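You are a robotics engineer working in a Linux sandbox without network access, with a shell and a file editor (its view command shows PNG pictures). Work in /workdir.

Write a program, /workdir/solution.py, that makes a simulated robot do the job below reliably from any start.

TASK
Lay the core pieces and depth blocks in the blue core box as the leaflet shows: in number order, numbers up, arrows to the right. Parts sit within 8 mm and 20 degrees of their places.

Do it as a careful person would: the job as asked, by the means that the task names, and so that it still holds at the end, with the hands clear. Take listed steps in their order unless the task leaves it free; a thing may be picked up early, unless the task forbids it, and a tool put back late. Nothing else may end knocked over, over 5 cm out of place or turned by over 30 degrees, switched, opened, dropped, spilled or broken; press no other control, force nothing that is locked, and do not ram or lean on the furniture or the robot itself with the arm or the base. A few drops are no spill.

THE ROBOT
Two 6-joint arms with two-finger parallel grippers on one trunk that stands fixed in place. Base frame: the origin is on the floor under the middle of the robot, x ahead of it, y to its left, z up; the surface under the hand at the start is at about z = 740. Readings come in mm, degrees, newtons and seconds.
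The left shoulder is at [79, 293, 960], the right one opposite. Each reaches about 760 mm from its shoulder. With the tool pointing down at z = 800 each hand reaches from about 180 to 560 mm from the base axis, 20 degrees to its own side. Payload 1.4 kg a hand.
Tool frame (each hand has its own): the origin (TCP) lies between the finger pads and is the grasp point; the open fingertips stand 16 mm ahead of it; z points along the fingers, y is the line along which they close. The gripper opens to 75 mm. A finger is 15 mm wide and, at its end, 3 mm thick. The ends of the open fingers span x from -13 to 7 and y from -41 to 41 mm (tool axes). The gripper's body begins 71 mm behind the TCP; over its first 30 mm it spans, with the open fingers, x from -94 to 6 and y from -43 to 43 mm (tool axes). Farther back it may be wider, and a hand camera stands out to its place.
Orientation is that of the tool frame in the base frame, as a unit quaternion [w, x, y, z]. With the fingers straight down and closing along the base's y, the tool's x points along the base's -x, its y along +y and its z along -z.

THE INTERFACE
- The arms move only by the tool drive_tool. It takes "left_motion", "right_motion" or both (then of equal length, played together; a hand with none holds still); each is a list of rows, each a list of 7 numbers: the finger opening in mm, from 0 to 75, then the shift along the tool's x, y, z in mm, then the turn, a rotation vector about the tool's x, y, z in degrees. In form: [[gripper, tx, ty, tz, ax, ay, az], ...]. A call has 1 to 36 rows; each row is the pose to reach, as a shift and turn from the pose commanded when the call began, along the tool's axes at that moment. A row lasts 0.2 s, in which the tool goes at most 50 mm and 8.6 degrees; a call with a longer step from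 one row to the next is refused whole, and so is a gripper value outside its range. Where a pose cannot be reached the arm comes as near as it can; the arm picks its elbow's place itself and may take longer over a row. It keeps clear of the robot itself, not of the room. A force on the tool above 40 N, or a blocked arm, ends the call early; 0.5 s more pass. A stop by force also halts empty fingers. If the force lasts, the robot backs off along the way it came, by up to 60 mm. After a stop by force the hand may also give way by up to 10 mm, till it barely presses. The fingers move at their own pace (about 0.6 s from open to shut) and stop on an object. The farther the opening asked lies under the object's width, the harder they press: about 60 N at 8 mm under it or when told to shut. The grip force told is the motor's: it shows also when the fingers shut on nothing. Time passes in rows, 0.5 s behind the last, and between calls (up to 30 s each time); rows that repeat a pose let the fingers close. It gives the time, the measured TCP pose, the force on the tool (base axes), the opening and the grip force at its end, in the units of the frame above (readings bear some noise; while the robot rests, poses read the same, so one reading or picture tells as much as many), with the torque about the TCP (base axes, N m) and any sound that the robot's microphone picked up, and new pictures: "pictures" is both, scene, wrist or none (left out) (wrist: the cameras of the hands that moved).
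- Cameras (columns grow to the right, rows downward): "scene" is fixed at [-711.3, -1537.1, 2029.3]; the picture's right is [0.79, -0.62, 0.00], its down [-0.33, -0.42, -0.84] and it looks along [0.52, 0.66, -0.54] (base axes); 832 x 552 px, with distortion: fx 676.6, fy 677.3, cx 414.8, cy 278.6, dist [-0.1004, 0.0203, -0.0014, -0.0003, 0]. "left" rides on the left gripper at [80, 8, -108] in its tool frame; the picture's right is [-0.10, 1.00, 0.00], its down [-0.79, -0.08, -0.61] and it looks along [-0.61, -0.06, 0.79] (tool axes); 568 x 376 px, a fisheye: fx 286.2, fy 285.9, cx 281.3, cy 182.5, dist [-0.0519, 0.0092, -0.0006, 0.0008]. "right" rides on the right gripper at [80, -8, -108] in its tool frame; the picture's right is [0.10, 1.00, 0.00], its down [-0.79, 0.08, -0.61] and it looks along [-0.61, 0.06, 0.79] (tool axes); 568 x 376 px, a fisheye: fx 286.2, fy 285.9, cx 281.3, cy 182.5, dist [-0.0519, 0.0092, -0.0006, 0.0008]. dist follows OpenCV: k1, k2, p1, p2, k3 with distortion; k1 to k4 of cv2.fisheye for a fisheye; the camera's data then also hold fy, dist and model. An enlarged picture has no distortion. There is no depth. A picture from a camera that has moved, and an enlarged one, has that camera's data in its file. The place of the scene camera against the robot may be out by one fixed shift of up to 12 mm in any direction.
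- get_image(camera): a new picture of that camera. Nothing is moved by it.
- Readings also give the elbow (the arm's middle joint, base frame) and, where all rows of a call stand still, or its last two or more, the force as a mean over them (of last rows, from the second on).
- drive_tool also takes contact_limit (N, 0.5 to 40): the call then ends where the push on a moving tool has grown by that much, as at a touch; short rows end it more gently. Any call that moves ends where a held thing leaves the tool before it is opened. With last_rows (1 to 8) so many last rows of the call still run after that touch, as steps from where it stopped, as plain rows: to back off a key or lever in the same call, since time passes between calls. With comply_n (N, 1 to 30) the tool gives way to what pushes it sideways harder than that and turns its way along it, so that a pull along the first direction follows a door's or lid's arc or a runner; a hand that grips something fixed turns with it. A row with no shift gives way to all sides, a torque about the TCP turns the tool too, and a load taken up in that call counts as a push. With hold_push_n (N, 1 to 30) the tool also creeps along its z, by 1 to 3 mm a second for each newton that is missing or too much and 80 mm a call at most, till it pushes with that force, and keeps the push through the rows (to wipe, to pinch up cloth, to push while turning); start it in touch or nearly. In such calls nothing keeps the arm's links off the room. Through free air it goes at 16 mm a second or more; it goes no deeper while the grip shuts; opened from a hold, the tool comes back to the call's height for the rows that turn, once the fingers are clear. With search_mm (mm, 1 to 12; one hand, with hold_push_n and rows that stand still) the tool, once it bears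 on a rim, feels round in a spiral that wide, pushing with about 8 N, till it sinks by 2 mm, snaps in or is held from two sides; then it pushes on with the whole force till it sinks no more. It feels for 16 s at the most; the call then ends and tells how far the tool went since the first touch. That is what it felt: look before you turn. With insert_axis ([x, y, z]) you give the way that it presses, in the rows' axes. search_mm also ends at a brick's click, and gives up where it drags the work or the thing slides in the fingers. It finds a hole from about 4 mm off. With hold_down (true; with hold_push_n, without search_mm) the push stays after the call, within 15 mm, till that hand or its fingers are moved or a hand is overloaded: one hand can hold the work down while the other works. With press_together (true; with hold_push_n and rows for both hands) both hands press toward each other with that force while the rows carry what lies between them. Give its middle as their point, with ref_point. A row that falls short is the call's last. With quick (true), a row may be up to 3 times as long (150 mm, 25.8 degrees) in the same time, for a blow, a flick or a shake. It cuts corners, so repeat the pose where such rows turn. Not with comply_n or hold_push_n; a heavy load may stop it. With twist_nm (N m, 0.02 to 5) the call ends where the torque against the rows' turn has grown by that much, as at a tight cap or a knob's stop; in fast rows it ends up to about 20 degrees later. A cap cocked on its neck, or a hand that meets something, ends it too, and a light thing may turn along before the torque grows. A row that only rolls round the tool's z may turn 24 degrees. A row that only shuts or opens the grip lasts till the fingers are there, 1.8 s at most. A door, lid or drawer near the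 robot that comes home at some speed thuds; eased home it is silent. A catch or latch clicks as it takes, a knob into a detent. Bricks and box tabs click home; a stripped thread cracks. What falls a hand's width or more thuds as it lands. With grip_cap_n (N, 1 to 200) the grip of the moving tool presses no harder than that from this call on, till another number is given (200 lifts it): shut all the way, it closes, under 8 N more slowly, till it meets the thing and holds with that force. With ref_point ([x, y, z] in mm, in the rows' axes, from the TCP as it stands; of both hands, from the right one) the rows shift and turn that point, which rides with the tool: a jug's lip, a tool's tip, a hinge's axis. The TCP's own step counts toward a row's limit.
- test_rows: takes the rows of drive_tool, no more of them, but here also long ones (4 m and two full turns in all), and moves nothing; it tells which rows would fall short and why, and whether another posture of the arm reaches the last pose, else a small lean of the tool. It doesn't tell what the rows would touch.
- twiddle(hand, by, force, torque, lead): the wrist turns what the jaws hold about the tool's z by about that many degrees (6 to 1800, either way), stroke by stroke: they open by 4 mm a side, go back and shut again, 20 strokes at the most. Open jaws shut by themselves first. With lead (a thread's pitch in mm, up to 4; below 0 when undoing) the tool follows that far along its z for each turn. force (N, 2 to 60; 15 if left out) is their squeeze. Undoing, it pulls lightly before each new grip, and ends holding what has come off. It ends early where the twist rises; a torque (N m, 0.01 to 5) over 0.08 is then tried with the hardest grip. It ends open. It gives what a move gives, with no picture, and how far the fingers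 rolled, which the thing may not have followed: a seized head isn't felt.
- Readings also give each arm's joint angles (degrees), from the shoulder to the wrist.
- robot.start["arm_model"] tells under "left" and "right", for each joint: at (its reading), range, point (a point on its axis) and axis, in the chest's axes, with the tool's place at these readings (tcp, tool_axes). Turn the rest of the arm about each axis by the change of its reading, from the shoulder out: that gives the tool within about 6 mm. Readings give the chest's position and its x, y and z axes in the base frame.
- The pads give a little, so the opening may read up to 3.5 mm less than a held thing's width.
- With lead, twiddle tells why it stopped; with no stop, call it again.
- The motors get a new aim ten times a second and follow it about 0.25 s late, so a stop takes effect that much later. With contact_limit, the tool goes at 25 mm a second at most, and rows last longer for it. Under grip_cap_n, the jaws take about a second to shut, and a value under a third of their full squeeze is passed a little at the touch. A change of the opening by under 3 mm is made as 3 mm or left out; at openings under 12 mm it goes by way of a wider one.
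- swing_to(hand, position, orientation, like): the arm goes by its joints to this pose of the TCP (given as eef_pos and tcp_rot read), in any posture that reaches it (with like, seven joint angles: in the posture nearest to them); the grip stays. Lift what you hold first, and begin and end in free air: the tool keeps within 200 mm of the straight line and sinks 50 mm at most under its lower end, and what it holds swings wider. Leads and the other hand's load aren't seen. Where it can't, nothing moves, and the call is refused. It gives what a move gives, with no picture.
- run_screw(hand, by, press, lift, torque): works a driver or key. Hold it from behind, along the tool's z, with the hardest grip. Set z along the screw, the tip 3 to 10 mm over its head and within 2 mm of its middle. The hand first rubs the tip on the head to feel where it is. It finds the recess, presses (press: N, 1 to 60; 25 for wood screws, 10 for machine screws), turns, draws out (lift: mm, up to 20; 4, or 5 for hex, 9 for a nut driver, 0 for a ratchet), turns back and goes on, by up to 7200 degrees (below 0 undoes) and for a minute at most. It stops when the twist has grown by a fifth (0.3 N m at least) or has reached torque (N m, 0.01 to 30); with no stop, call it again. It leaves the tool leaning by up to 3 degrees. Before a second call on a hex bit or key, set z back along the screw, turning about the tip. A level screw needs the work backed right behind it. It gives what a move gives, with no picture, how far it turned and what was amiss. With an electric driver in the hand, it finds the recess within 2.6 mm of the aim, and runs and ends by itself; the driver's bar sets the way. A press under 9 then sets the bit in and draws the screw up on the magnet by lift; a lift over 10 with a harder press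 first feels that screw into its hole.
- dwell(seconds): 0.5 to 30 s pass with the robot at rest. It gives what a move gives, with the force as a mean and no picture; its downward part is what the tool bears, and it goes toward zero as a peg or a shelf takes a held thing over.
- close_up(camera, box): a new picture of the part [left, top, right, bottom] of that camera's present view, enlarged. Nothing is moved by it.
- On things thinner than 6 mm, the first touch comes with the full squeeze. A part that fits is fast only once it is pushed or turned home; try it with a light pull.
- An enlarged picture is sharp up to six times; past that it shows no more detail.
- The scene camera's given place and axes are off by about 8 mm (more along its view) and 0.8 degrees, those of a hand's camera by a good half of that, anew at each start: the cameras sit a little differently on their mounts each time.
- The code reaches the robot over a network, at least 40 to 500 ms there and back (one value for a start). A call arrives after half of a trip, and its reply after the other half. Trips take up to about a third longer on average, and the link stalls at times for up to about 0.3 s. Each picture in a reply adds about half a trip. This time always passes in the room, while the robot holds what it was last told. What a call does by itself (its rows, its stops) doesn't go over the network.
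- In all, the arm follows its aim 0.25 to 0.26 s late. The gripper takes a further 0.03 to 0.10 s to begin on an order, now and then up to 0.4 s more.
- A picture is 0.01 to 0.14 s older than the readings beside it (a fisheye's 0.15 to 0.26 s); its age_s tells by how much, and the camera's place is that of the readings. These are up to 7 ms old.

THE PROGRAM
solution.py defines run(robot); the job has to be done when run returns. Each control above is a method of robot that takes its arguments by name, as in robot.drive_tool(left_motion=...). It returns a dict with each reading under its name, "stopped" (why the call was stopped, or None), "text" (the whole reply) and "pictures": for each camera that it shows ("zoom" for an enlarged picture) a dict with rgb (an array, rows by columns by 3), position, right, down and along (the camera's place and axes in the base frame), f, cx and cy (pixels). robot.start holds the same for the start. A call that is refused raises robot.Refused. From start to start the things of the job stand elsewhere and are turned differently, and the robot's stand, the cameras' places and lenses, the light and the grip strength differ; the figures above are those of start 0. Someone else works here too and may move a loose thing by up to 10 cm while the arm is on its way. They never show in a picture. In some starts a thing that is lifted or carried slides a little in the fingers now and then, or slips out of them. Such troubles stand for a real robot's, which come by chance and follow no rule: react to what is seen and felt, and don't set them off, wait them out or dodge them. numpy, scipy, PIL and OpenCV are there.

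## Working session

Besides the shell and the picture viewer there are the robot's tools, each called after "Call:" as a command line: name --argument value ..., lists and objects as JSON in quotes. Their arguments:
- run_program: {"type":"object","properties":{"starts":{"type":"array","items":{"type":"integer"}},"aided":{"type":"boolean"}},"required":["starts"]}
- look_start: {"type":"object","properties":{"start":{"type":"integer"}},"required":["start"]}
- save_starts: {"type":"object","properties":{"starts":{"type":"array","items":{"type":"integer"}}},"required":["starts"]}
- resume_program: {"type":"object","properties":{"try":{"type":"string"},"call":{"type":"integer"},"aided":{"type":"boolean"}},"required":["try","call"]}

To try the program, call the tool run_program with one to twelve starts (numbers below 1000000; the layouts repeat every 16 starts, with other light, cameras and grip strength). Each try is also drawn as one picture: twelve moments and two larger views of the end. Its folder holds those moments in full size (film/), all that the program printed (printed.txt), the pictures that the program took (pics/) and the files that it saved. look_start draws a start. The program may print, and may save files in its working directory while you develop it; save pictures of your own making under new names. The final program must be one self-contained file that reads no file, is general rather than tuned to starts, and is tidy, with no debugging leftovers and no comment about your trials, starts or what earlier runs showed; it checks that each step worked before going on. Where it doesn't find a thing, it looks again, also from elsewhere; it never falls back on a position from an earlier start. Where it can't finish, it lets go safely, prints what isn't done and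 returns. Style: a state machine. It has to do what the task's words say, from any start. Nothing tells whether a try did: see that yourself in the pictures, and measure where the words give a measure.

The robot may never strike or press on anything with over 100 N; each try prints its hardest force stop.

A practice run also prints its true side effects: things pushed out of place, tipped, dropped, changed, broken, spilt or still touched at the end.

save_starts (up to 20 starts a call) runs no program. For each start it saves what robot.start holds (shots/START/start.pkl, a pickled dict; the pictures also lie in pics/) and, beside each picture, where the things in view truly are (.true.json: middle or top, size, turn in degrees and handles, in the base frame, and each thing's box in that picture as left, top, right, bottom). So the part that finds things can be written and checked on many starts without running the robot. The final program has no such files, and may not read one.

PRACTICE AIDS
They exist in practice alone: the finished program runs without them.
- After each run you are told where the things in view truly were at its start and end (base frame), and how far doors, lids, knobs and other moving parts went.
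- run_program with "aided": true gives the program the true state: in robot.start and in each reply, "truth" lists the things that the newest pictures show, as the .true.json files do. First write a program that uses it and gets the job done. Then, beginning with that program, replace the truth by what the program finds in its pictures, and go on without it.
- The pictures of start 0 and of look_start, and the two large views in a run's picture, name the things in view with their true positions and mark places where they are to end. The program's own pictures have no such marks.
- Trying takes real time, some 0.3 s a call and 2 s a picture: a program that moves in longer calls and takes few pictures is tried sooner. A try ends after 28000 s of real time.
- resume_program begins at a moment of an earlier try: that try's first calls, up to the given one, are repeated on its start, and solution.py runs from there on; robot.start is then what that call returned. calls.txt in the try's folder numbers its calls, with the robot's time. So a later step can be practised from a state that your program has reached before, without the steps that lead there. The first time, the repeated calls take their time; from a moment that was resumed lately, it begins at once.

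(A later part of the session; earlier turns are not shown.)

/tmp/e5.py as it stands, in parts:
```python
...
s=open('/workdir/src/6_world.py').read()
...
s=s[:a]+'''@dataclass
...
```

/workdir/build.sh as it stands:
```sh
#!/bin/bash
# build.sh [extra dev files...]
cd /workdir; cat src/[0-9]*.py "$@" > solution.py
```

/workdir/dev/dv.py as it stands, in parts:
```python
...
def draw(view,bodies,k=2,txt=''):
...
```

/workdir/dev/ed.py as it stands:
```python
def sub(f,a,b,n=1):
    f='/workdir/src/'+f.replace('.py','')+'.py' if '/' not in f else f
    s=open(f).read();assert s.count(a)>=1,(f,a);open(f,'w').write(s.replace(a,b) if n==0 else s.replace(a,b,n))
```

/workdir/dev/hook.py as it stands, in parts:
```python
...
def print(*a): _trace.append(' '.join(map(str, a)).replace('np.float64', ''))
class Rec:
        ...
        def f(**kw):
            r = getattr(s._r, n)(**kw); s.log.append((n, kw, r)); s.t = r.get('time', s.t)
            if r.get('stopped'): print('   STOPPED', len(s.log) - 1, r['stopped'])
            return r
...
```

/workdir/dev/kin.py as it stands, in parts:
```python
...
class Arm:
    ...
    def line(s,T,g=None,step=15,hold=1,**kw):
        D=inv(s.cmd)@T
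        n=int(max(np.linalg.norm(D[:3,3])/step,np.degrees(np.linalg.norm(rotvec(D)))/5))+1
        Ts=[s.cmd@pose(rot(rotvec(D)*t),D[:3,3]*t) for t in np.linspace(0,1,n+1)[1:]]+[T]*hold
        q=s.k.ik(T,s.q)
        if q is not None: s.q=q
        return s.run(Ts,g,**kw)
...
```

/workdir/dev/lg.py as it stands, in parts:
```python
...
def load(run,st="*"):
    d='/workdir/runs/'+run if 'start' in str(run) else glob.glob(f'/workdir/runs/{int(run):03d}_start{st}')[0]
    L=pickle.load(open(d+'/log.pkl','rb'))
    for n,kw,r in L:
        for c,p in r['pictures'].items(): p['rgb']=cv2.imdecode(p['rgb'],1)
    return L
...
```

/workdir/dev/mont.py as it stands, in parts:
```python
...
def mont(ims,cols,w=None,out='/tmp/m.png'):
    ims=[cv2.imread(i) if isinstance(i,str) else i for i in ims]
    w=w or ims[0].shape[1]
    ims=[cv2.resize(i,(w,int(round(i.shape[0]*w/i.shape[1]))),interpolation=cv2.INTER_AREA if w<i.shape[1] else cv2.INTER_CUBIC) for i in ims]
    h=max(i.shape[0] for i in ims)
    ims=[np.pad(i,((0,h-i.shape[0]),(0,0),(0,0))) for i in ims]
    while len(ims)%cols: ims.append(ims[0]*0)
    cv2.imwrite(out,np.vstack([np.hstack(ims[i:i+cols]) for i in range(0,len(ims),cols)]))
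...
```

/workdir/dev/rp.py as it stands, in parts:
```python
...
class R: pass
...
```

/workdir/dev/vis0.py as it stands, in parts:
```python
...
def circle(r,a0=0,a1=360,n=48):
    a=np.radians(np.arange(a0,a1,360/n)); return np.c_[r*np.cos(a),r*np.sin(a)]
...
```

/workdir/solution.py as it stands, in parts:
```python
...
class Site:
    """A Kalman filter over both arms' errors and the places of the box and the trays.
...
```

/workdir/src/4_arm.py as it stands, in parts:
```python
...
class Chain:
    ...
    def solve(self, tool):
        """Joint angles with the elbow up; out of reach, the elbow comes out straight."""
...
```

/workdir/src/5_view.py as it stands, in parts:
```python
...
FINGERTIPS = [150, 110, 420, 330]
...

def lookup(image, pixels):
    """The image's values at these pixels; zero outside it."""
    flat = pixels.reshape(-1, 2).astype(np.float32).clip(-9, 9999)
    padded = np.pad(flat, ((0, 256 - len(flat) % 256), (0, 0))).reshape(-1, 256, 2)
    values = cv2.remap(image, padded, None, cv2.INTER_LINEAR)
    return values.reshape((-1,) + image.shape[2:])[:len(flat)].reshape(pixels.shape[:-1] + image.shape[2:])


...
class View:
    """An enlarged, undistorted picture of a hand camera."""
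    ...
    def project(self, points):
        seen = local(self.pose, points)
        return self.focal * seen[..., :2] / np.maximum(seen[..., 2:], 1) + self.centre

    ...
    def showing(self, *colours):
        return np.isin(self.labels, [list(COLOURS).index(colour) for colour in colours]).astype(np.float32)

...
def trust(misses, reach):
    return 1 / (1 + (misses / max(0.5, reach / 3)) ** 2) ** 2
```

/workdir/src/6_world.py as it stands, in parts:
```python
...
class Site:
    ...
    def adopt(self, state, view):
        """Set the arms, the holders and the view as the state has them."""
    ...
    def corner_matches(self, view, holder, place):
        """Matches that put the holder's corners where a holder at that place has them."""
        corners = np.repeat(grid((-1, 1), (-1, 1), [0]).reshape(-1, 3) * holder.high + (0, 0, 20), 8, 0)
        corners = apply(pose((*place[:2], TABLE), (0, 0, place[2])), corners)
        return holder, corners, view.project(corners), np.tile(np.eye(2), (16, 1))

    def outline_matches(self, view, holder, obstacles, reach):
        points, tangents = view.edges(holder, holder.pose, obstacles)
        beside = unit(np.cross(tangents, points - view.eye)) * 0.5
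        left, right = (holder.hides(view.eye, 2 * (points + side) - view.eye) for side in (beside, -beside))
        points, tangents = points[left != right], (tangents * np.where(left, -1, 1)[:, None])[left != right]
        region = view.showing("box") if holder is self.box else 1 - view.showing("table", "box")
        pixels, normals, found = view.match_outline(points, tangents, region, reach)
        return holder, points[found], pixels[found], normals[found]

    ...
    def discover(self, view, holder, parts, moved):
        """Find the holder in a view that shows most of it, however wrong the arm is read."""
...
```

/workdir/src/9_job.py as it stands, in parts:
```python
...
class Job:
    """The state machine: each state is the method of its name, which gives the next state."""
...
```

View /tmp/m.png

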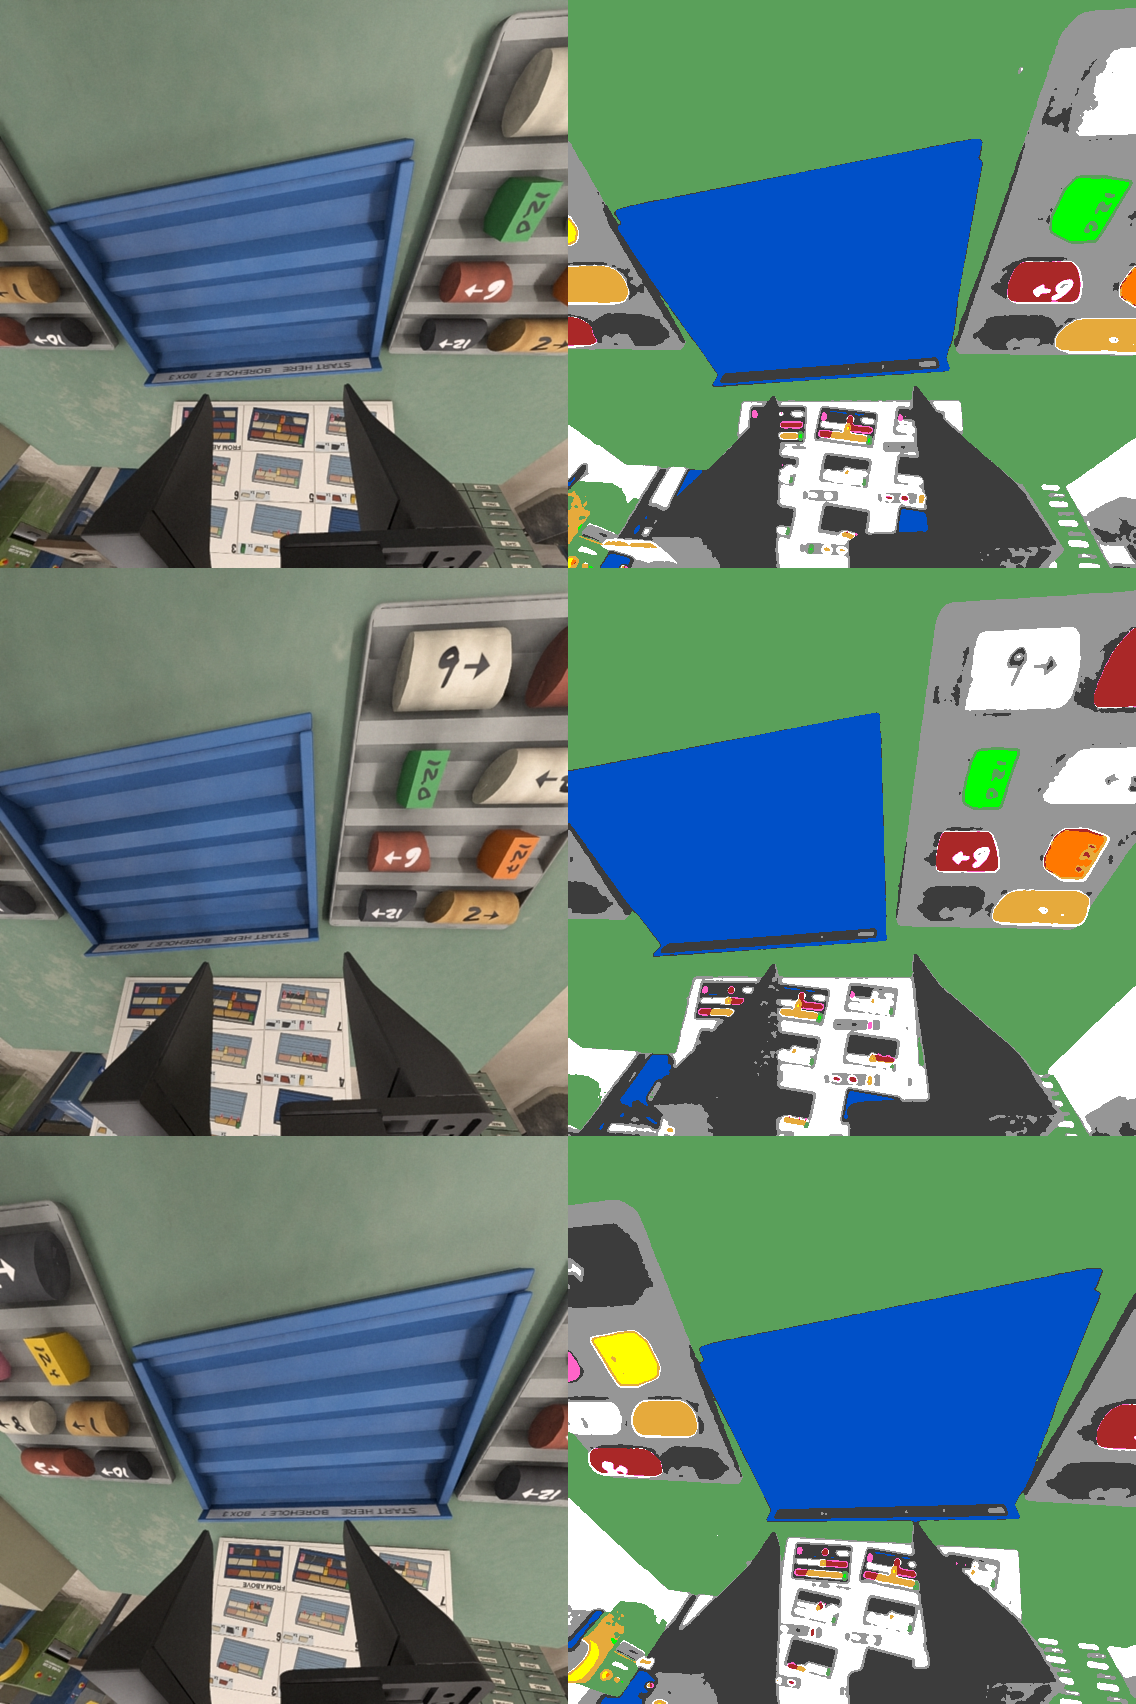

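```bash
cd /workdir/dev; cat > d3.py <<'E'
from rp import *
L=load(sys.argv[1]);r=R();r.start=L[0][2];ims=[]
for c,(n,kw,rep) in enumerate(L[:int(sys.argv[2])]):
    if n=='close_up':
        job=Job(r);s=job.site
        a=job.arms[kw['camera']=='right'];v=View(a,rep['pictures']['zoom'])
        con=s.conclude
        def c2(v,f):
            print(c,list(f.shares.values()),f.state[:17],f.state[34:37],f.state[43:]);pl=s.placed;s.placed=[s.box];s.adopt(f.state,v);ims.append(draw(v,[s.box],1,str(c)));s.placed=pl;return con(v,f)
        s.conclude=c2
        s.discover(v,s.box,job.parts,False)
mont(ims[:6],3)
E
python d3.py 013_start21 20
```

```text
3 [np.float64(0.425921664878582)] [ 0.  -1.3 -0.7  2.2  0.5 -0.2  0.3 -0.2  4.7 -0.  -0.9 -0.2  1.6 -1.3 -0.   0.1  0.1] [441.9 -47.6 -88.5] [ 0.  -0.   0.2  0.   0.  -0. ]
5 [np.float64(0.43713032151161707)] [ 0.  -1.1 -0.7  0.2  1.2 -0.2 -0.2  0.   2.8  0.  -0.9 -0.1  0.9 -0.9 -0.1  0.1  0.1] [449.3 -10.1 -88.4] [-0.   0.   0.1  0.  -0.  -0. ]
7 [np.float64(0.44619104374362023)] [ 0.  -1.3 -0.6  2.4  0.7 -0.2  0.3 -0.3  4.4 -0.  -0.9 -0.4  1.5 -1.2 -0.   0.1  0.1] [447.2 -38.3 -88.5] [ 0.  -0.   0.2  0.   0.  -0. ]
9 [np.float64(0.4459911328590779)] [ 0.1 -1.  -0.7  0.6  1.6 -0.4 -0.4 -0.2  3.1  0.  -0.9 -0.2  1.  -1.  -0.1  0.1  0.1] [461.1 -59.4 -88.1] [-0.  -0.   0.1  0.  -0.  -0. ]
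11 [np.float64(0.3608870334234834)] [-0.  -1.  -0.6  0.3  0.5 -0.2  0.2  0.1  2.6 -0.  -0.8 -0.   1.  -0.6 -0.   0.   0. ] [450.   -3.4 -88.2] [ 0.   0.   0.1  0.   0.  -0. ]
13 [np.float64(0.39557566238243214)] [-0.1 -1.1 -0.7  0.8  0.3  0.1  0.1  0.2  3.3 -0.  -0.8 -0.1  1.1 -1.  -0.   0.   0. ] [437.8 -15.8 -88.2] [0.  0.  0.1 0.  0.  0. ]
15 [np.float64(0.4301262149348261)] [ 0.1 -1.2 -0.4  2.9  1.  -0.3  0.5 -0.4  4.3 -0.  -0.9 -0.6  1.5 -1.1 -0.   0.1  0.1] [452.1 -26.5 -88.5] [ 0.  -0.   0.2  0.   0.  -0. ]
```

View /tmp/m.png

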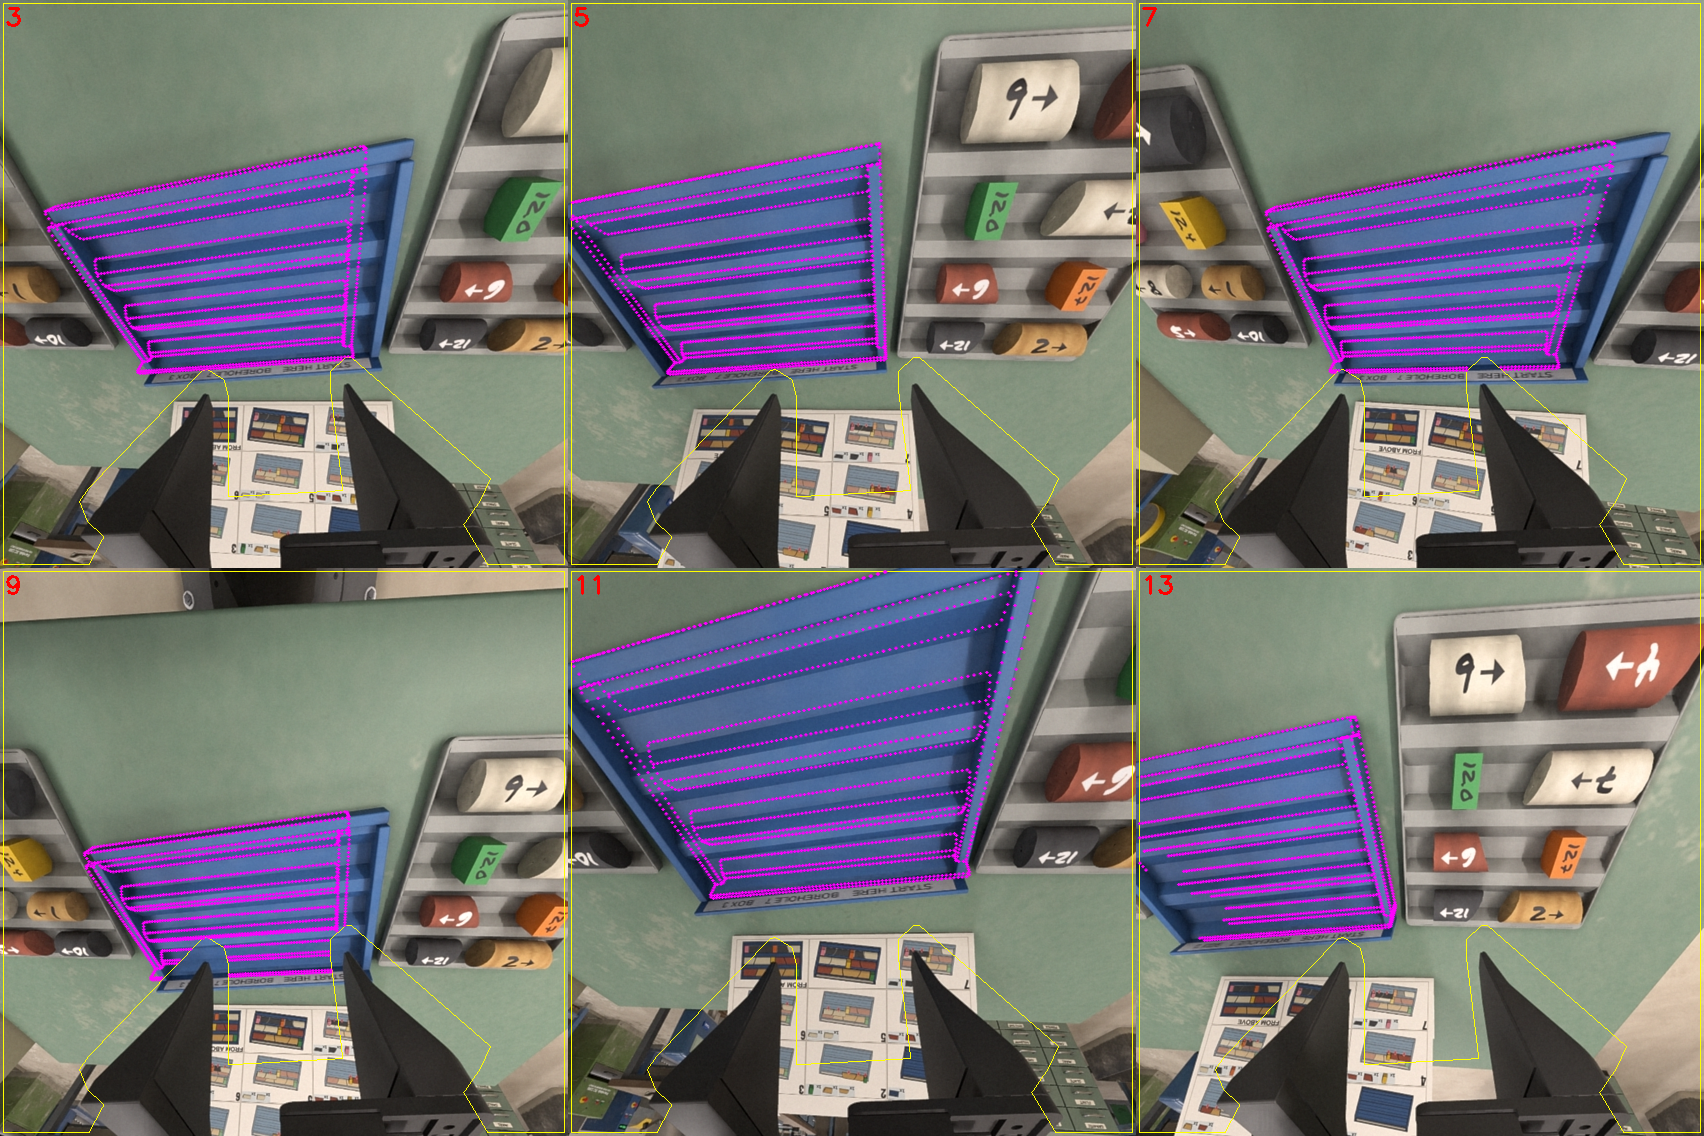

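```bash
cd /workdir/dev; cat > d4.py <<'E'
# collect discover pictures (box, tray) of runs
from rp import *
out=[]
for name in sys.argv[1:]:
    L=load(name);stage={'left':0,'right':0};last=L[0][2];seen=set()
    for c,(n,kw,rep) in enumerate(L[:48]):
        if n=='drive_tool': last=rep
        if n!='close_up': continue
        side=kw['camera']
        if kw['box']==FINGERTIPS: stage[side]=1;continue
        if L[c+1][0]=='close_up': continue
        key=(side,stage[side])
        if key in seen and not name.startswith('013_start21'): continue
        seen.add(key);st={k:v for k,v in L[0][2].items() if k!='pictures'}
        out.append((name,c,side,stage[side],st,{k:v for k,v in last.items() if k!='pictures'},rep['pictures']['zoom']))
    print(name,len(out))
pickle.dump(out,open('/workdir/dev/disc.pkl','wb'))
E
python d4.py 010_start0 011_start2 011_start6 011_start7 007_start3 007_start14 013_start17 013_start18 013_start20 013_start21; for r in 013_start17 013_start18 013_start20 012_start6 011_start0 011_start7; do tail -n 1 ../runs/$r/trace.txt; done
```

```text
010_start0 4
011_start2 8
011_start6 12
011_start7 16
007_start3 17
007_start14 18
013_start17 22
013_start18 26
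013_start20 30
013_start21 37
[array([-0.2,  0.5,  0.1, -1.4, -0.1,  1.9, -1. ,  0.6,  0.1,  0.2, -0.6,  1. , -1.6,  5.6, -0.5, -0.3,  0. ]), array([-0.2,  0.8,  0.8, -2.2, -0.1,  1.8,  0.7, -0.5,  1.2, -0.2, -1.2, -1.1,  2.4, 11.5, -0.5,  0.4, -0.2])]
[array([ 0.2,  0.9,  0.2, -0.6,  0.1,  0.7, -4.3,  0.6, -0.1,  0.1, -1. ,  0. ,  0.2,  5.3, -0. ,  0.3,  0.6]), array([-0.2,  1.3, -0.1,  2.4, -0.2, -2.7,  4.4, -0.9, -2.4, -0.2, -1.2,  2.8,  1.1, -0.3, -0.5, -0.2, -0.1])]
[array([ 0.1,  0.9,  0.1,  0.7,  0.7, -1.1,  0.2, -1.9, -1.9,  0.2, -1.1, -2.8,  6.1,  2.7,  0.1,  0.1,  0.2]), array([ 0.1,  1.4,  0. ,  0.4,  0.6, -1.4, -0. ,  1.9, -1.1, -0.2, -1.4, -2.3, -1.3, -5.4,  0.4,  0.6, -0.6])]
[array([ 0.6,  1.3, -0.6,  0.4,  0.6,  3.6, -4.1,  1.2, -0.2, -0.1, -0.8, -2.9,  1.6, -4.1, -0.1,  0.5, -0.3]), array([-0. ,  1.6, -1. ,  4. ,  1.3, -0.9,  4.4, -1.1, -4.3, -0.3, -1.1, -2.3,  5.7, -7.9, -0.2,  0.8,  0.7])]
[array([-0.2,  1.1,  0.1,  2.2,  0.4,  1.3,  2.4,  1.2, -2. , -0. , -1.1, -0.9, -1.6, -7.4, -0.1, -0.2, -0.6]), array([ 0. ,  1.2, -0. ,  0.7, -0.5,  1. , -1.5, -2.2, -1.6, -0.1, -1.2, -1.2,  0.8,  2.4, -0.1, -0.1, -0.4])]
[array([ 0.5,  1.3, -0.2,  0.5,  2.4,  4. , -4.7,  2.3, -1.1, -0. , -1.1,  4. ,  2.2, -4.5, -0.9,  0.1, -0.5]), array([-0.2,  1.3, -0. ,  2. , -1.7,  3.1,  5. , -2.7, -2.5, -0.1, -1.2,  1.1,  3.4, -3.8, -0.3,  0.3, -0.2])]
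```

```bash
cd /workdir/dev; cat > d5.py <<'E'
# robustness of discover under perturbed readings
from rp import *
D=pickle.load(open('disc.pkl','rb'));K=float(sys.argv[1]);N=int(sys.argv[2]);rng=np.random.default_rng(0)
import solution as S
res={0:[],1:[]};t=time.time();bad=[]
for name,c,side,stage,st,rep,pic in D:
    if stage==1 and len(sys.argv)<4: continue
    r=R();r.start=st;job=Job(r);a=job.arms[side=='right'];a.reply=rep;v=View(a,pic);q=v.angles.copy();o=[]
    for i in range(N):
        s=Site(job.arms);last={};con=s.conclude
        def c2(v,f): last['f']=f;return con(v,f)
        s.conclude=c2;v.angles=q+(i>0)*K*rng.normal(size=6)*(1,1,1,2,2,2)
        h=s.box if stage==0 else s.holders[1+job.arms.index(a)]
        ok=s.discover(v,h,[],False);w=last['f'].worst if 'f' in last else -1;o.append(w);res[stage].append(w)
        if i==0 and name.endswith('21') and 'f' in last: print('   ',last['f'].state[:17],last['f'].state[34:37])
    if min(o)<max(o)-.1 or max(o)<.75: print(name,c,side,stage,np.round(o,2).tolist(),flush=True)
for k in res:
    if res[k]: print(k,len(res[k]),'ok',np.mean(np.array(res[k])>.7),'doubtful',np.mean((np.array(res[k])>.5)&(np.array(res[k])<=.7)))
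print(time.time()-t)
E
cat > e2.py <<'E'
from ed import sub
sub('4_arm',"np.r_[np.zeros(10), -0.8, np.zeros(6)]","np.r_[0, 1, np.zeros(8), -1, np.zeros(6)]")
sub('4_arm',"[1.5, 1.5, 1.5, 3, 2, 2, 12, 8, 6, 0.3, 0.3, 4, 4, 4, 0.6, 0.6, 0.6]","[1.5, 1.5, 1.5, 3, 2.5, 2.5, 12, 8, 6, 0.3, 0.3, 4, 4, 6, 0.6, 0.6, 0.6]")
sub('6_world',"[11:14]) > 14","[11:14]) > 24")
E
python e2.py; cd ..; ./build.sh dev/hook.py; cd dev; python d5.py 1.5 4
```

```text
010_start0 3 left 0 [0.85, 0.84, 0.45, 0.85]
011_start6 16 right 0 [0.81, 0.35, 0.82, 0.81]
011_start7 3 left 0 [0.82, 0.83, 0.44, 0.83]
011_start7 15 right 0 [0.85, 0.42, 0.44, 0.85]
013_start17 3 left 0 [0.89, 0.37, 0.3, 0.89]
013_start17 15 right 0 [0.89, 0.88, 0.33, 0.24]
013_start18 16 right 0 [0.84, 0.51, 0.85, 0.48]
013_start20 3 left 0 [0.91, 0.91, 0.41, 0.91]
013_start20 15 right 0 [0.91, 0.91, 0.91, 0.31]
    [ 0.1  1.6  0.4  0.7 -0.1 -0.   0.6 -0.6 -0.8  0.  -1.  -0.1 -0.2  0.7  0.   0.   0. ] [429.5 -16.  -88.6]
013_start21 3 left 0 [0.87, 0.38, 0.87, 0.87]
    [-0.   1.6  0.4  1.1  0.3  0.   0.6 -0.  -0.6  0.  -1.   0.  -0.1  0.5  0.1  0.   0. ] [424.6  -7.7 -88.2]
013_start21 5 left 0 [0.95, 0.47, 0.95, 0.45]
    [ 0.  -0.6 -0.8  2.1  0.9 -0.3  0.1 -0.2  4.9 -0.  -1.1 -0.4  1.7 -3.  -0.   0.1  0.1] [448.6 -36.3 -88.5]
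013_start21 7 left 0 [0.44, 0.43, 0.45, 0.87]
    [ 0.2  1.6  0.4  1.   0.5 -0.1  0.6 -0.8 -0.5  0.  -1.  -0.2 -0.1  0.5  0.   0.   0. ] [430.8 -16.5 -88.6]
    [-0.1  1.6  0.4  0.5 -0.6  0.1  0.7  0.3 -1.   0.  -1.   0.1 -0.3  0.7  0.1 -0.  -0. ] [432.5  -9.4 -88.1]
    [-0.1 -0.2 -0.8  1.2 -0.3  0.3  0.3  0.3  4.  -0.  -1.1 -0.1  1.3 -2.8 -0.  -0.  -0. ] [431.4 -19.2 -88. ]
013_start21 13 left 0 [0.39, 0.4, 0.41, 0.38]
    [ 0.  -0.5 -0.6  2.4  1.2 -0.4  0.2 -0.3  4.7 -0.  -1.1 -0.6  1.6 -2.7 -0.   0.1  0.1] [454.7 -25.9 -88.5]
013_start21 15 left 0 [0.43, 0.87, 0.43, 0.88]
0 84 ok 0.7023809523809523 doubtful 0.011904761904761904
17.93334412574768
```

```bash
cd /workdir/dev; cat > e3.py <<'E'
from ed import sub
sub('6_world','''    def solve(self, view, state, prior, matches, reach):
        """The state and covariance that best explain the matches (holder, points, pixels, normals)."""''','''    def solve(self, view, state, prior, matches, reach, lenient=False):
        """The state and covariance that best explain the matches (holder, points, pixels, normals).

        Matches that miss by much count for little, unless the fit is a lenient one.
        """''')
sub('6_world','''weights = trust(misses, reach) / reach ** 2
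                hessian +=''','''weights = trust(misses, reach * (4 if lenient else 1)) / reach ** 2
                hessian +=''')
sub('6_world','''[self.corner_matches(view, holders[0], place)], 60)''','''[self.corner_matches(view, holders[0], place)], 60, True)''')
sub('6_world','''state, covariance = self.solve(view, state, prior, matches, reach)''','''state, covariance = self.solve(view, state, prior, matches, reach, matcher == self.outline_matches)''')
sub('6_world',"for reach in (35, 25, 15, 8)]","for reach in (70, 50, 35, 25, 15, 8)]")
E
python e3.py; cd ..; ./build.sh dev/hook.py; cd dev; python d5.py 1.5 6 1 | grep -v "^    \["
```

```text
010_start0 3 left 0 [0.5, 0.39, 0.38, 0.86, 0.39, 0.52]
010_start0 15 right 0 [0.84, 0.84, 0.84, 0.61, 0.4, 0.65]
011_start2 4 left 0 [0.74, 0.57, 0.36, 0.73, 0.59, 0.78]
011_start2 9 left 1 [0.73, 0.73, 0.73, 0.73, 0.73, 0.73]
011_start2 17 right 0 [0.52, 0.56, 0.52, 0.73, 0.43, 0.53]
011_start2 22 right 1 [0.81, 0.81, 0.81, 0.8, 0.81, -1.0]
011_start6 3 left 0 [0.85, 0.85, 0.54, 0.85, 0.85, 0.85]
011_start6 16 right 0 [0.38, 0.39, 0.49, 0.49, 0.39, 0.44]
011_start6 21 right 1 [0.72, 0.72, 0.72, 0.72, 0.72, 0.72]
011_start7 8 left 1 [0.79, 0.58, 0.79, 0.79, 0.79, 0.79]
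011_start7 15 right 0 [0.81, 0.41, 0.62, 0.4, 0.85, 0.85]
007_start3 15 left 1 [0.68, 0.68, 0.68, 0.68, -1.0, 0.68]
007_start14 15 left 1 [0.76, 0.76, -1.0, 0.76, 0.76, 0.71]
013_start17 3 left 0 [0.49, 0.49, 0.5, 0.54, 0.41, 0.4]
013_start17 8 left 1 [0.72, 0.72, 0.72, 0.72, 0.72, 0.72]
013_start17 15 right 0 [0.46, 0.47, 0.35, 0.35, 0.44, 0.44]
013_start17 26 right 1 [0.74, 0.74, 0.74, 0.74, 0.74, 0.74]
013_start18 3 left 0 [0.68, 0.72, 0.82, 0.61, 0.59, 0.66]
013_start18 16 right 0 [0.48, 0.54, 0.56, 0.52, 0.67, 0.43]
013_start20 3 left 0 [0.38, 0.49, 0.38, 0.38, 0.5, 0.33]
013_start20 8 left 1 [0.76, 0.61, 0.76, 0.76, 0.76, 0.76]
013_start20 15 right 0 [0.39, 0.41, 0.43, 0.42, 0.42, 0.48]
013_start21 3 left 0 [0.8, 0.62, 0.87, 0.69, 0.8, 0.45]
013_start21 5 left 0 [0.55, 0.52, 0.51, 0.55, 0.5, 0.51]
013_start21 7 left 0 [0.81, 0.86, 0.87, 0.58, 0.87, 0.87]
013_start21 9 left 0 [0.84, 0.84, 0.84, 0.84, 0.83, 0.7]
013_start21 11 left 0 [0.43, 0.35, 0.35, 0.42, 0.41, 0.37]
013_start21 13 left 0 [0.4, 0.39, 0.37, 0.38, 0.4, 0.36]
013_start21 15 left 0 [0.44, 0.43, 0.38, 0.44, 0.39, 0.38]
0 126 ok 0.29365079365079366 doubtful 0.23809523809523808
1 96 ok 0.8958333333333334 doubtful 0.07291666666666667
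52.87095546722412
```

```bash
cd /workdir/dev; cat > d6.py <<'E'
from rp import *
D=pickle.load(open('disc.pkl','rb'));ims=[]
for want in sys.argv[1:]:
  for name,c,side,stage,st,rep,pic in D:
    if f'{name}:{c}'!=want: continue
    r=R();r.start=st;job=Job(r);a=job.arms[side=='right'];a.reply=rep;v=View(a,pic);s=job.site
    h=s.box if stage==0 else s.holders[1+job.arms.index(a)];om=s.outline_matches;sol=s.solve
    def s2(view,state,prior,matches,reach,lenient=False):
        if lenient and reach in(70,25,8):
            im=v.rgb[...,::-1].copy();_,P,px,n=matches[0]
            for p,q in zip(v.project(P),px): cv2.line(im,tuple(p.astype(int).tolist()),tuple(q.astype(int).tolist()),(0,0,255));cv2.circle(im,tuple(p.astype(int).tolist()),1,(0,255,255))
            ims.append(im)
        return sol(view,state,prior,matches,reach,lenient)
    s.solve=s2;print(s.discover(v,h,[],False))
mont(ims,3,450)
E
python d6.py 013_start20:3 013_start21:13
```

```text
False
False
```

View /tmp/m.png

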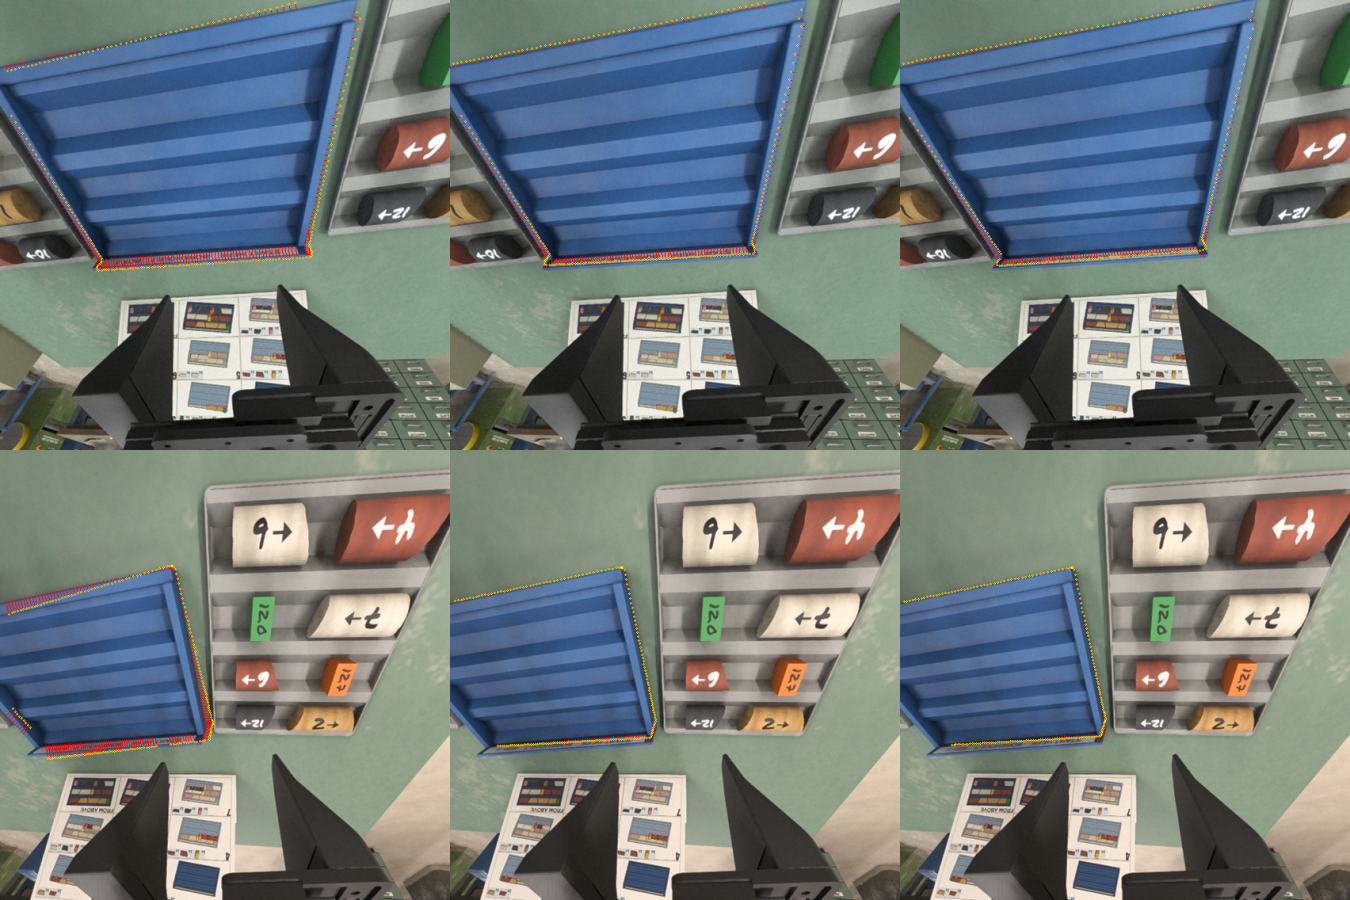

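```bash
cd /workdir/dev; cat > e4.py <<'E'
from ed import sub
sub('5_view','''def lookup(image, pixels):''','''def largest_hull(mask):
    """The convex hull of the mask's largest patch, as a mask."""
    outlines = cv2.findContours(mask.astype(np.uint8), cv2.RETR_EXTERNAL, cv2.CHAIN_APPROX_SIMPLE)[0]
    return cv2.fillConvexPoly(np.zeros_like(mask), cv2.convexHull(max(outlines, key=cv2.contourArea)), 1)


def lookup(image, pixels):''')
sub('6_world','''region = view.showing("box") if''','''region = largest_hull(view.showing("box")) if''')
E
python e4.py; cd ..; ./build.sh dev/hook.py; cd dev; python d5.py 1.5 8 1 | grep -v "^    \["
```

```text
010_start0 20 right 1 [0.77, 0.77, -1.0, 0.78, 0.78, 0.78, 0.78, 0.78]
011_start2 9 left 1 [0.73, 0.73, 0.73, 0.73, 0.73, 0.73, 0.73, -1.0]
011_start6 8 left 1 [0.77, 0.78, 0.78, 0.77, 0.77, 0.77, -1.0, 0.62]
011_start6 21 right 1 [0.72, 0.72, 0.72, 0.72, 0.72, 0.72, 0.72, 0.72]
007_start3 15 left 1 [0.68, 0.68, -1.0, 0.68, 0.68, 0.68, 0.68, 0.68]
013_start17 8 left 1 [0.72, 0.72, 0.72, 0.72, 0.72, 0.59, 0.72, 0.72]
013_start17 26 right 1 [0.74, 0.74, 0.74, 0.74, 0.74, 0.74, -1.0, 0.74]
013_start20 8 left 1 [0.76, 0.76, 0.76, 0.76, 0.62, 0.76, 0.76, 0.76]
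0 168 ok 1.0 doubtful 0.0
1 128 ok 0.8828125 doubtful 0.078125
67.75476622581482
```

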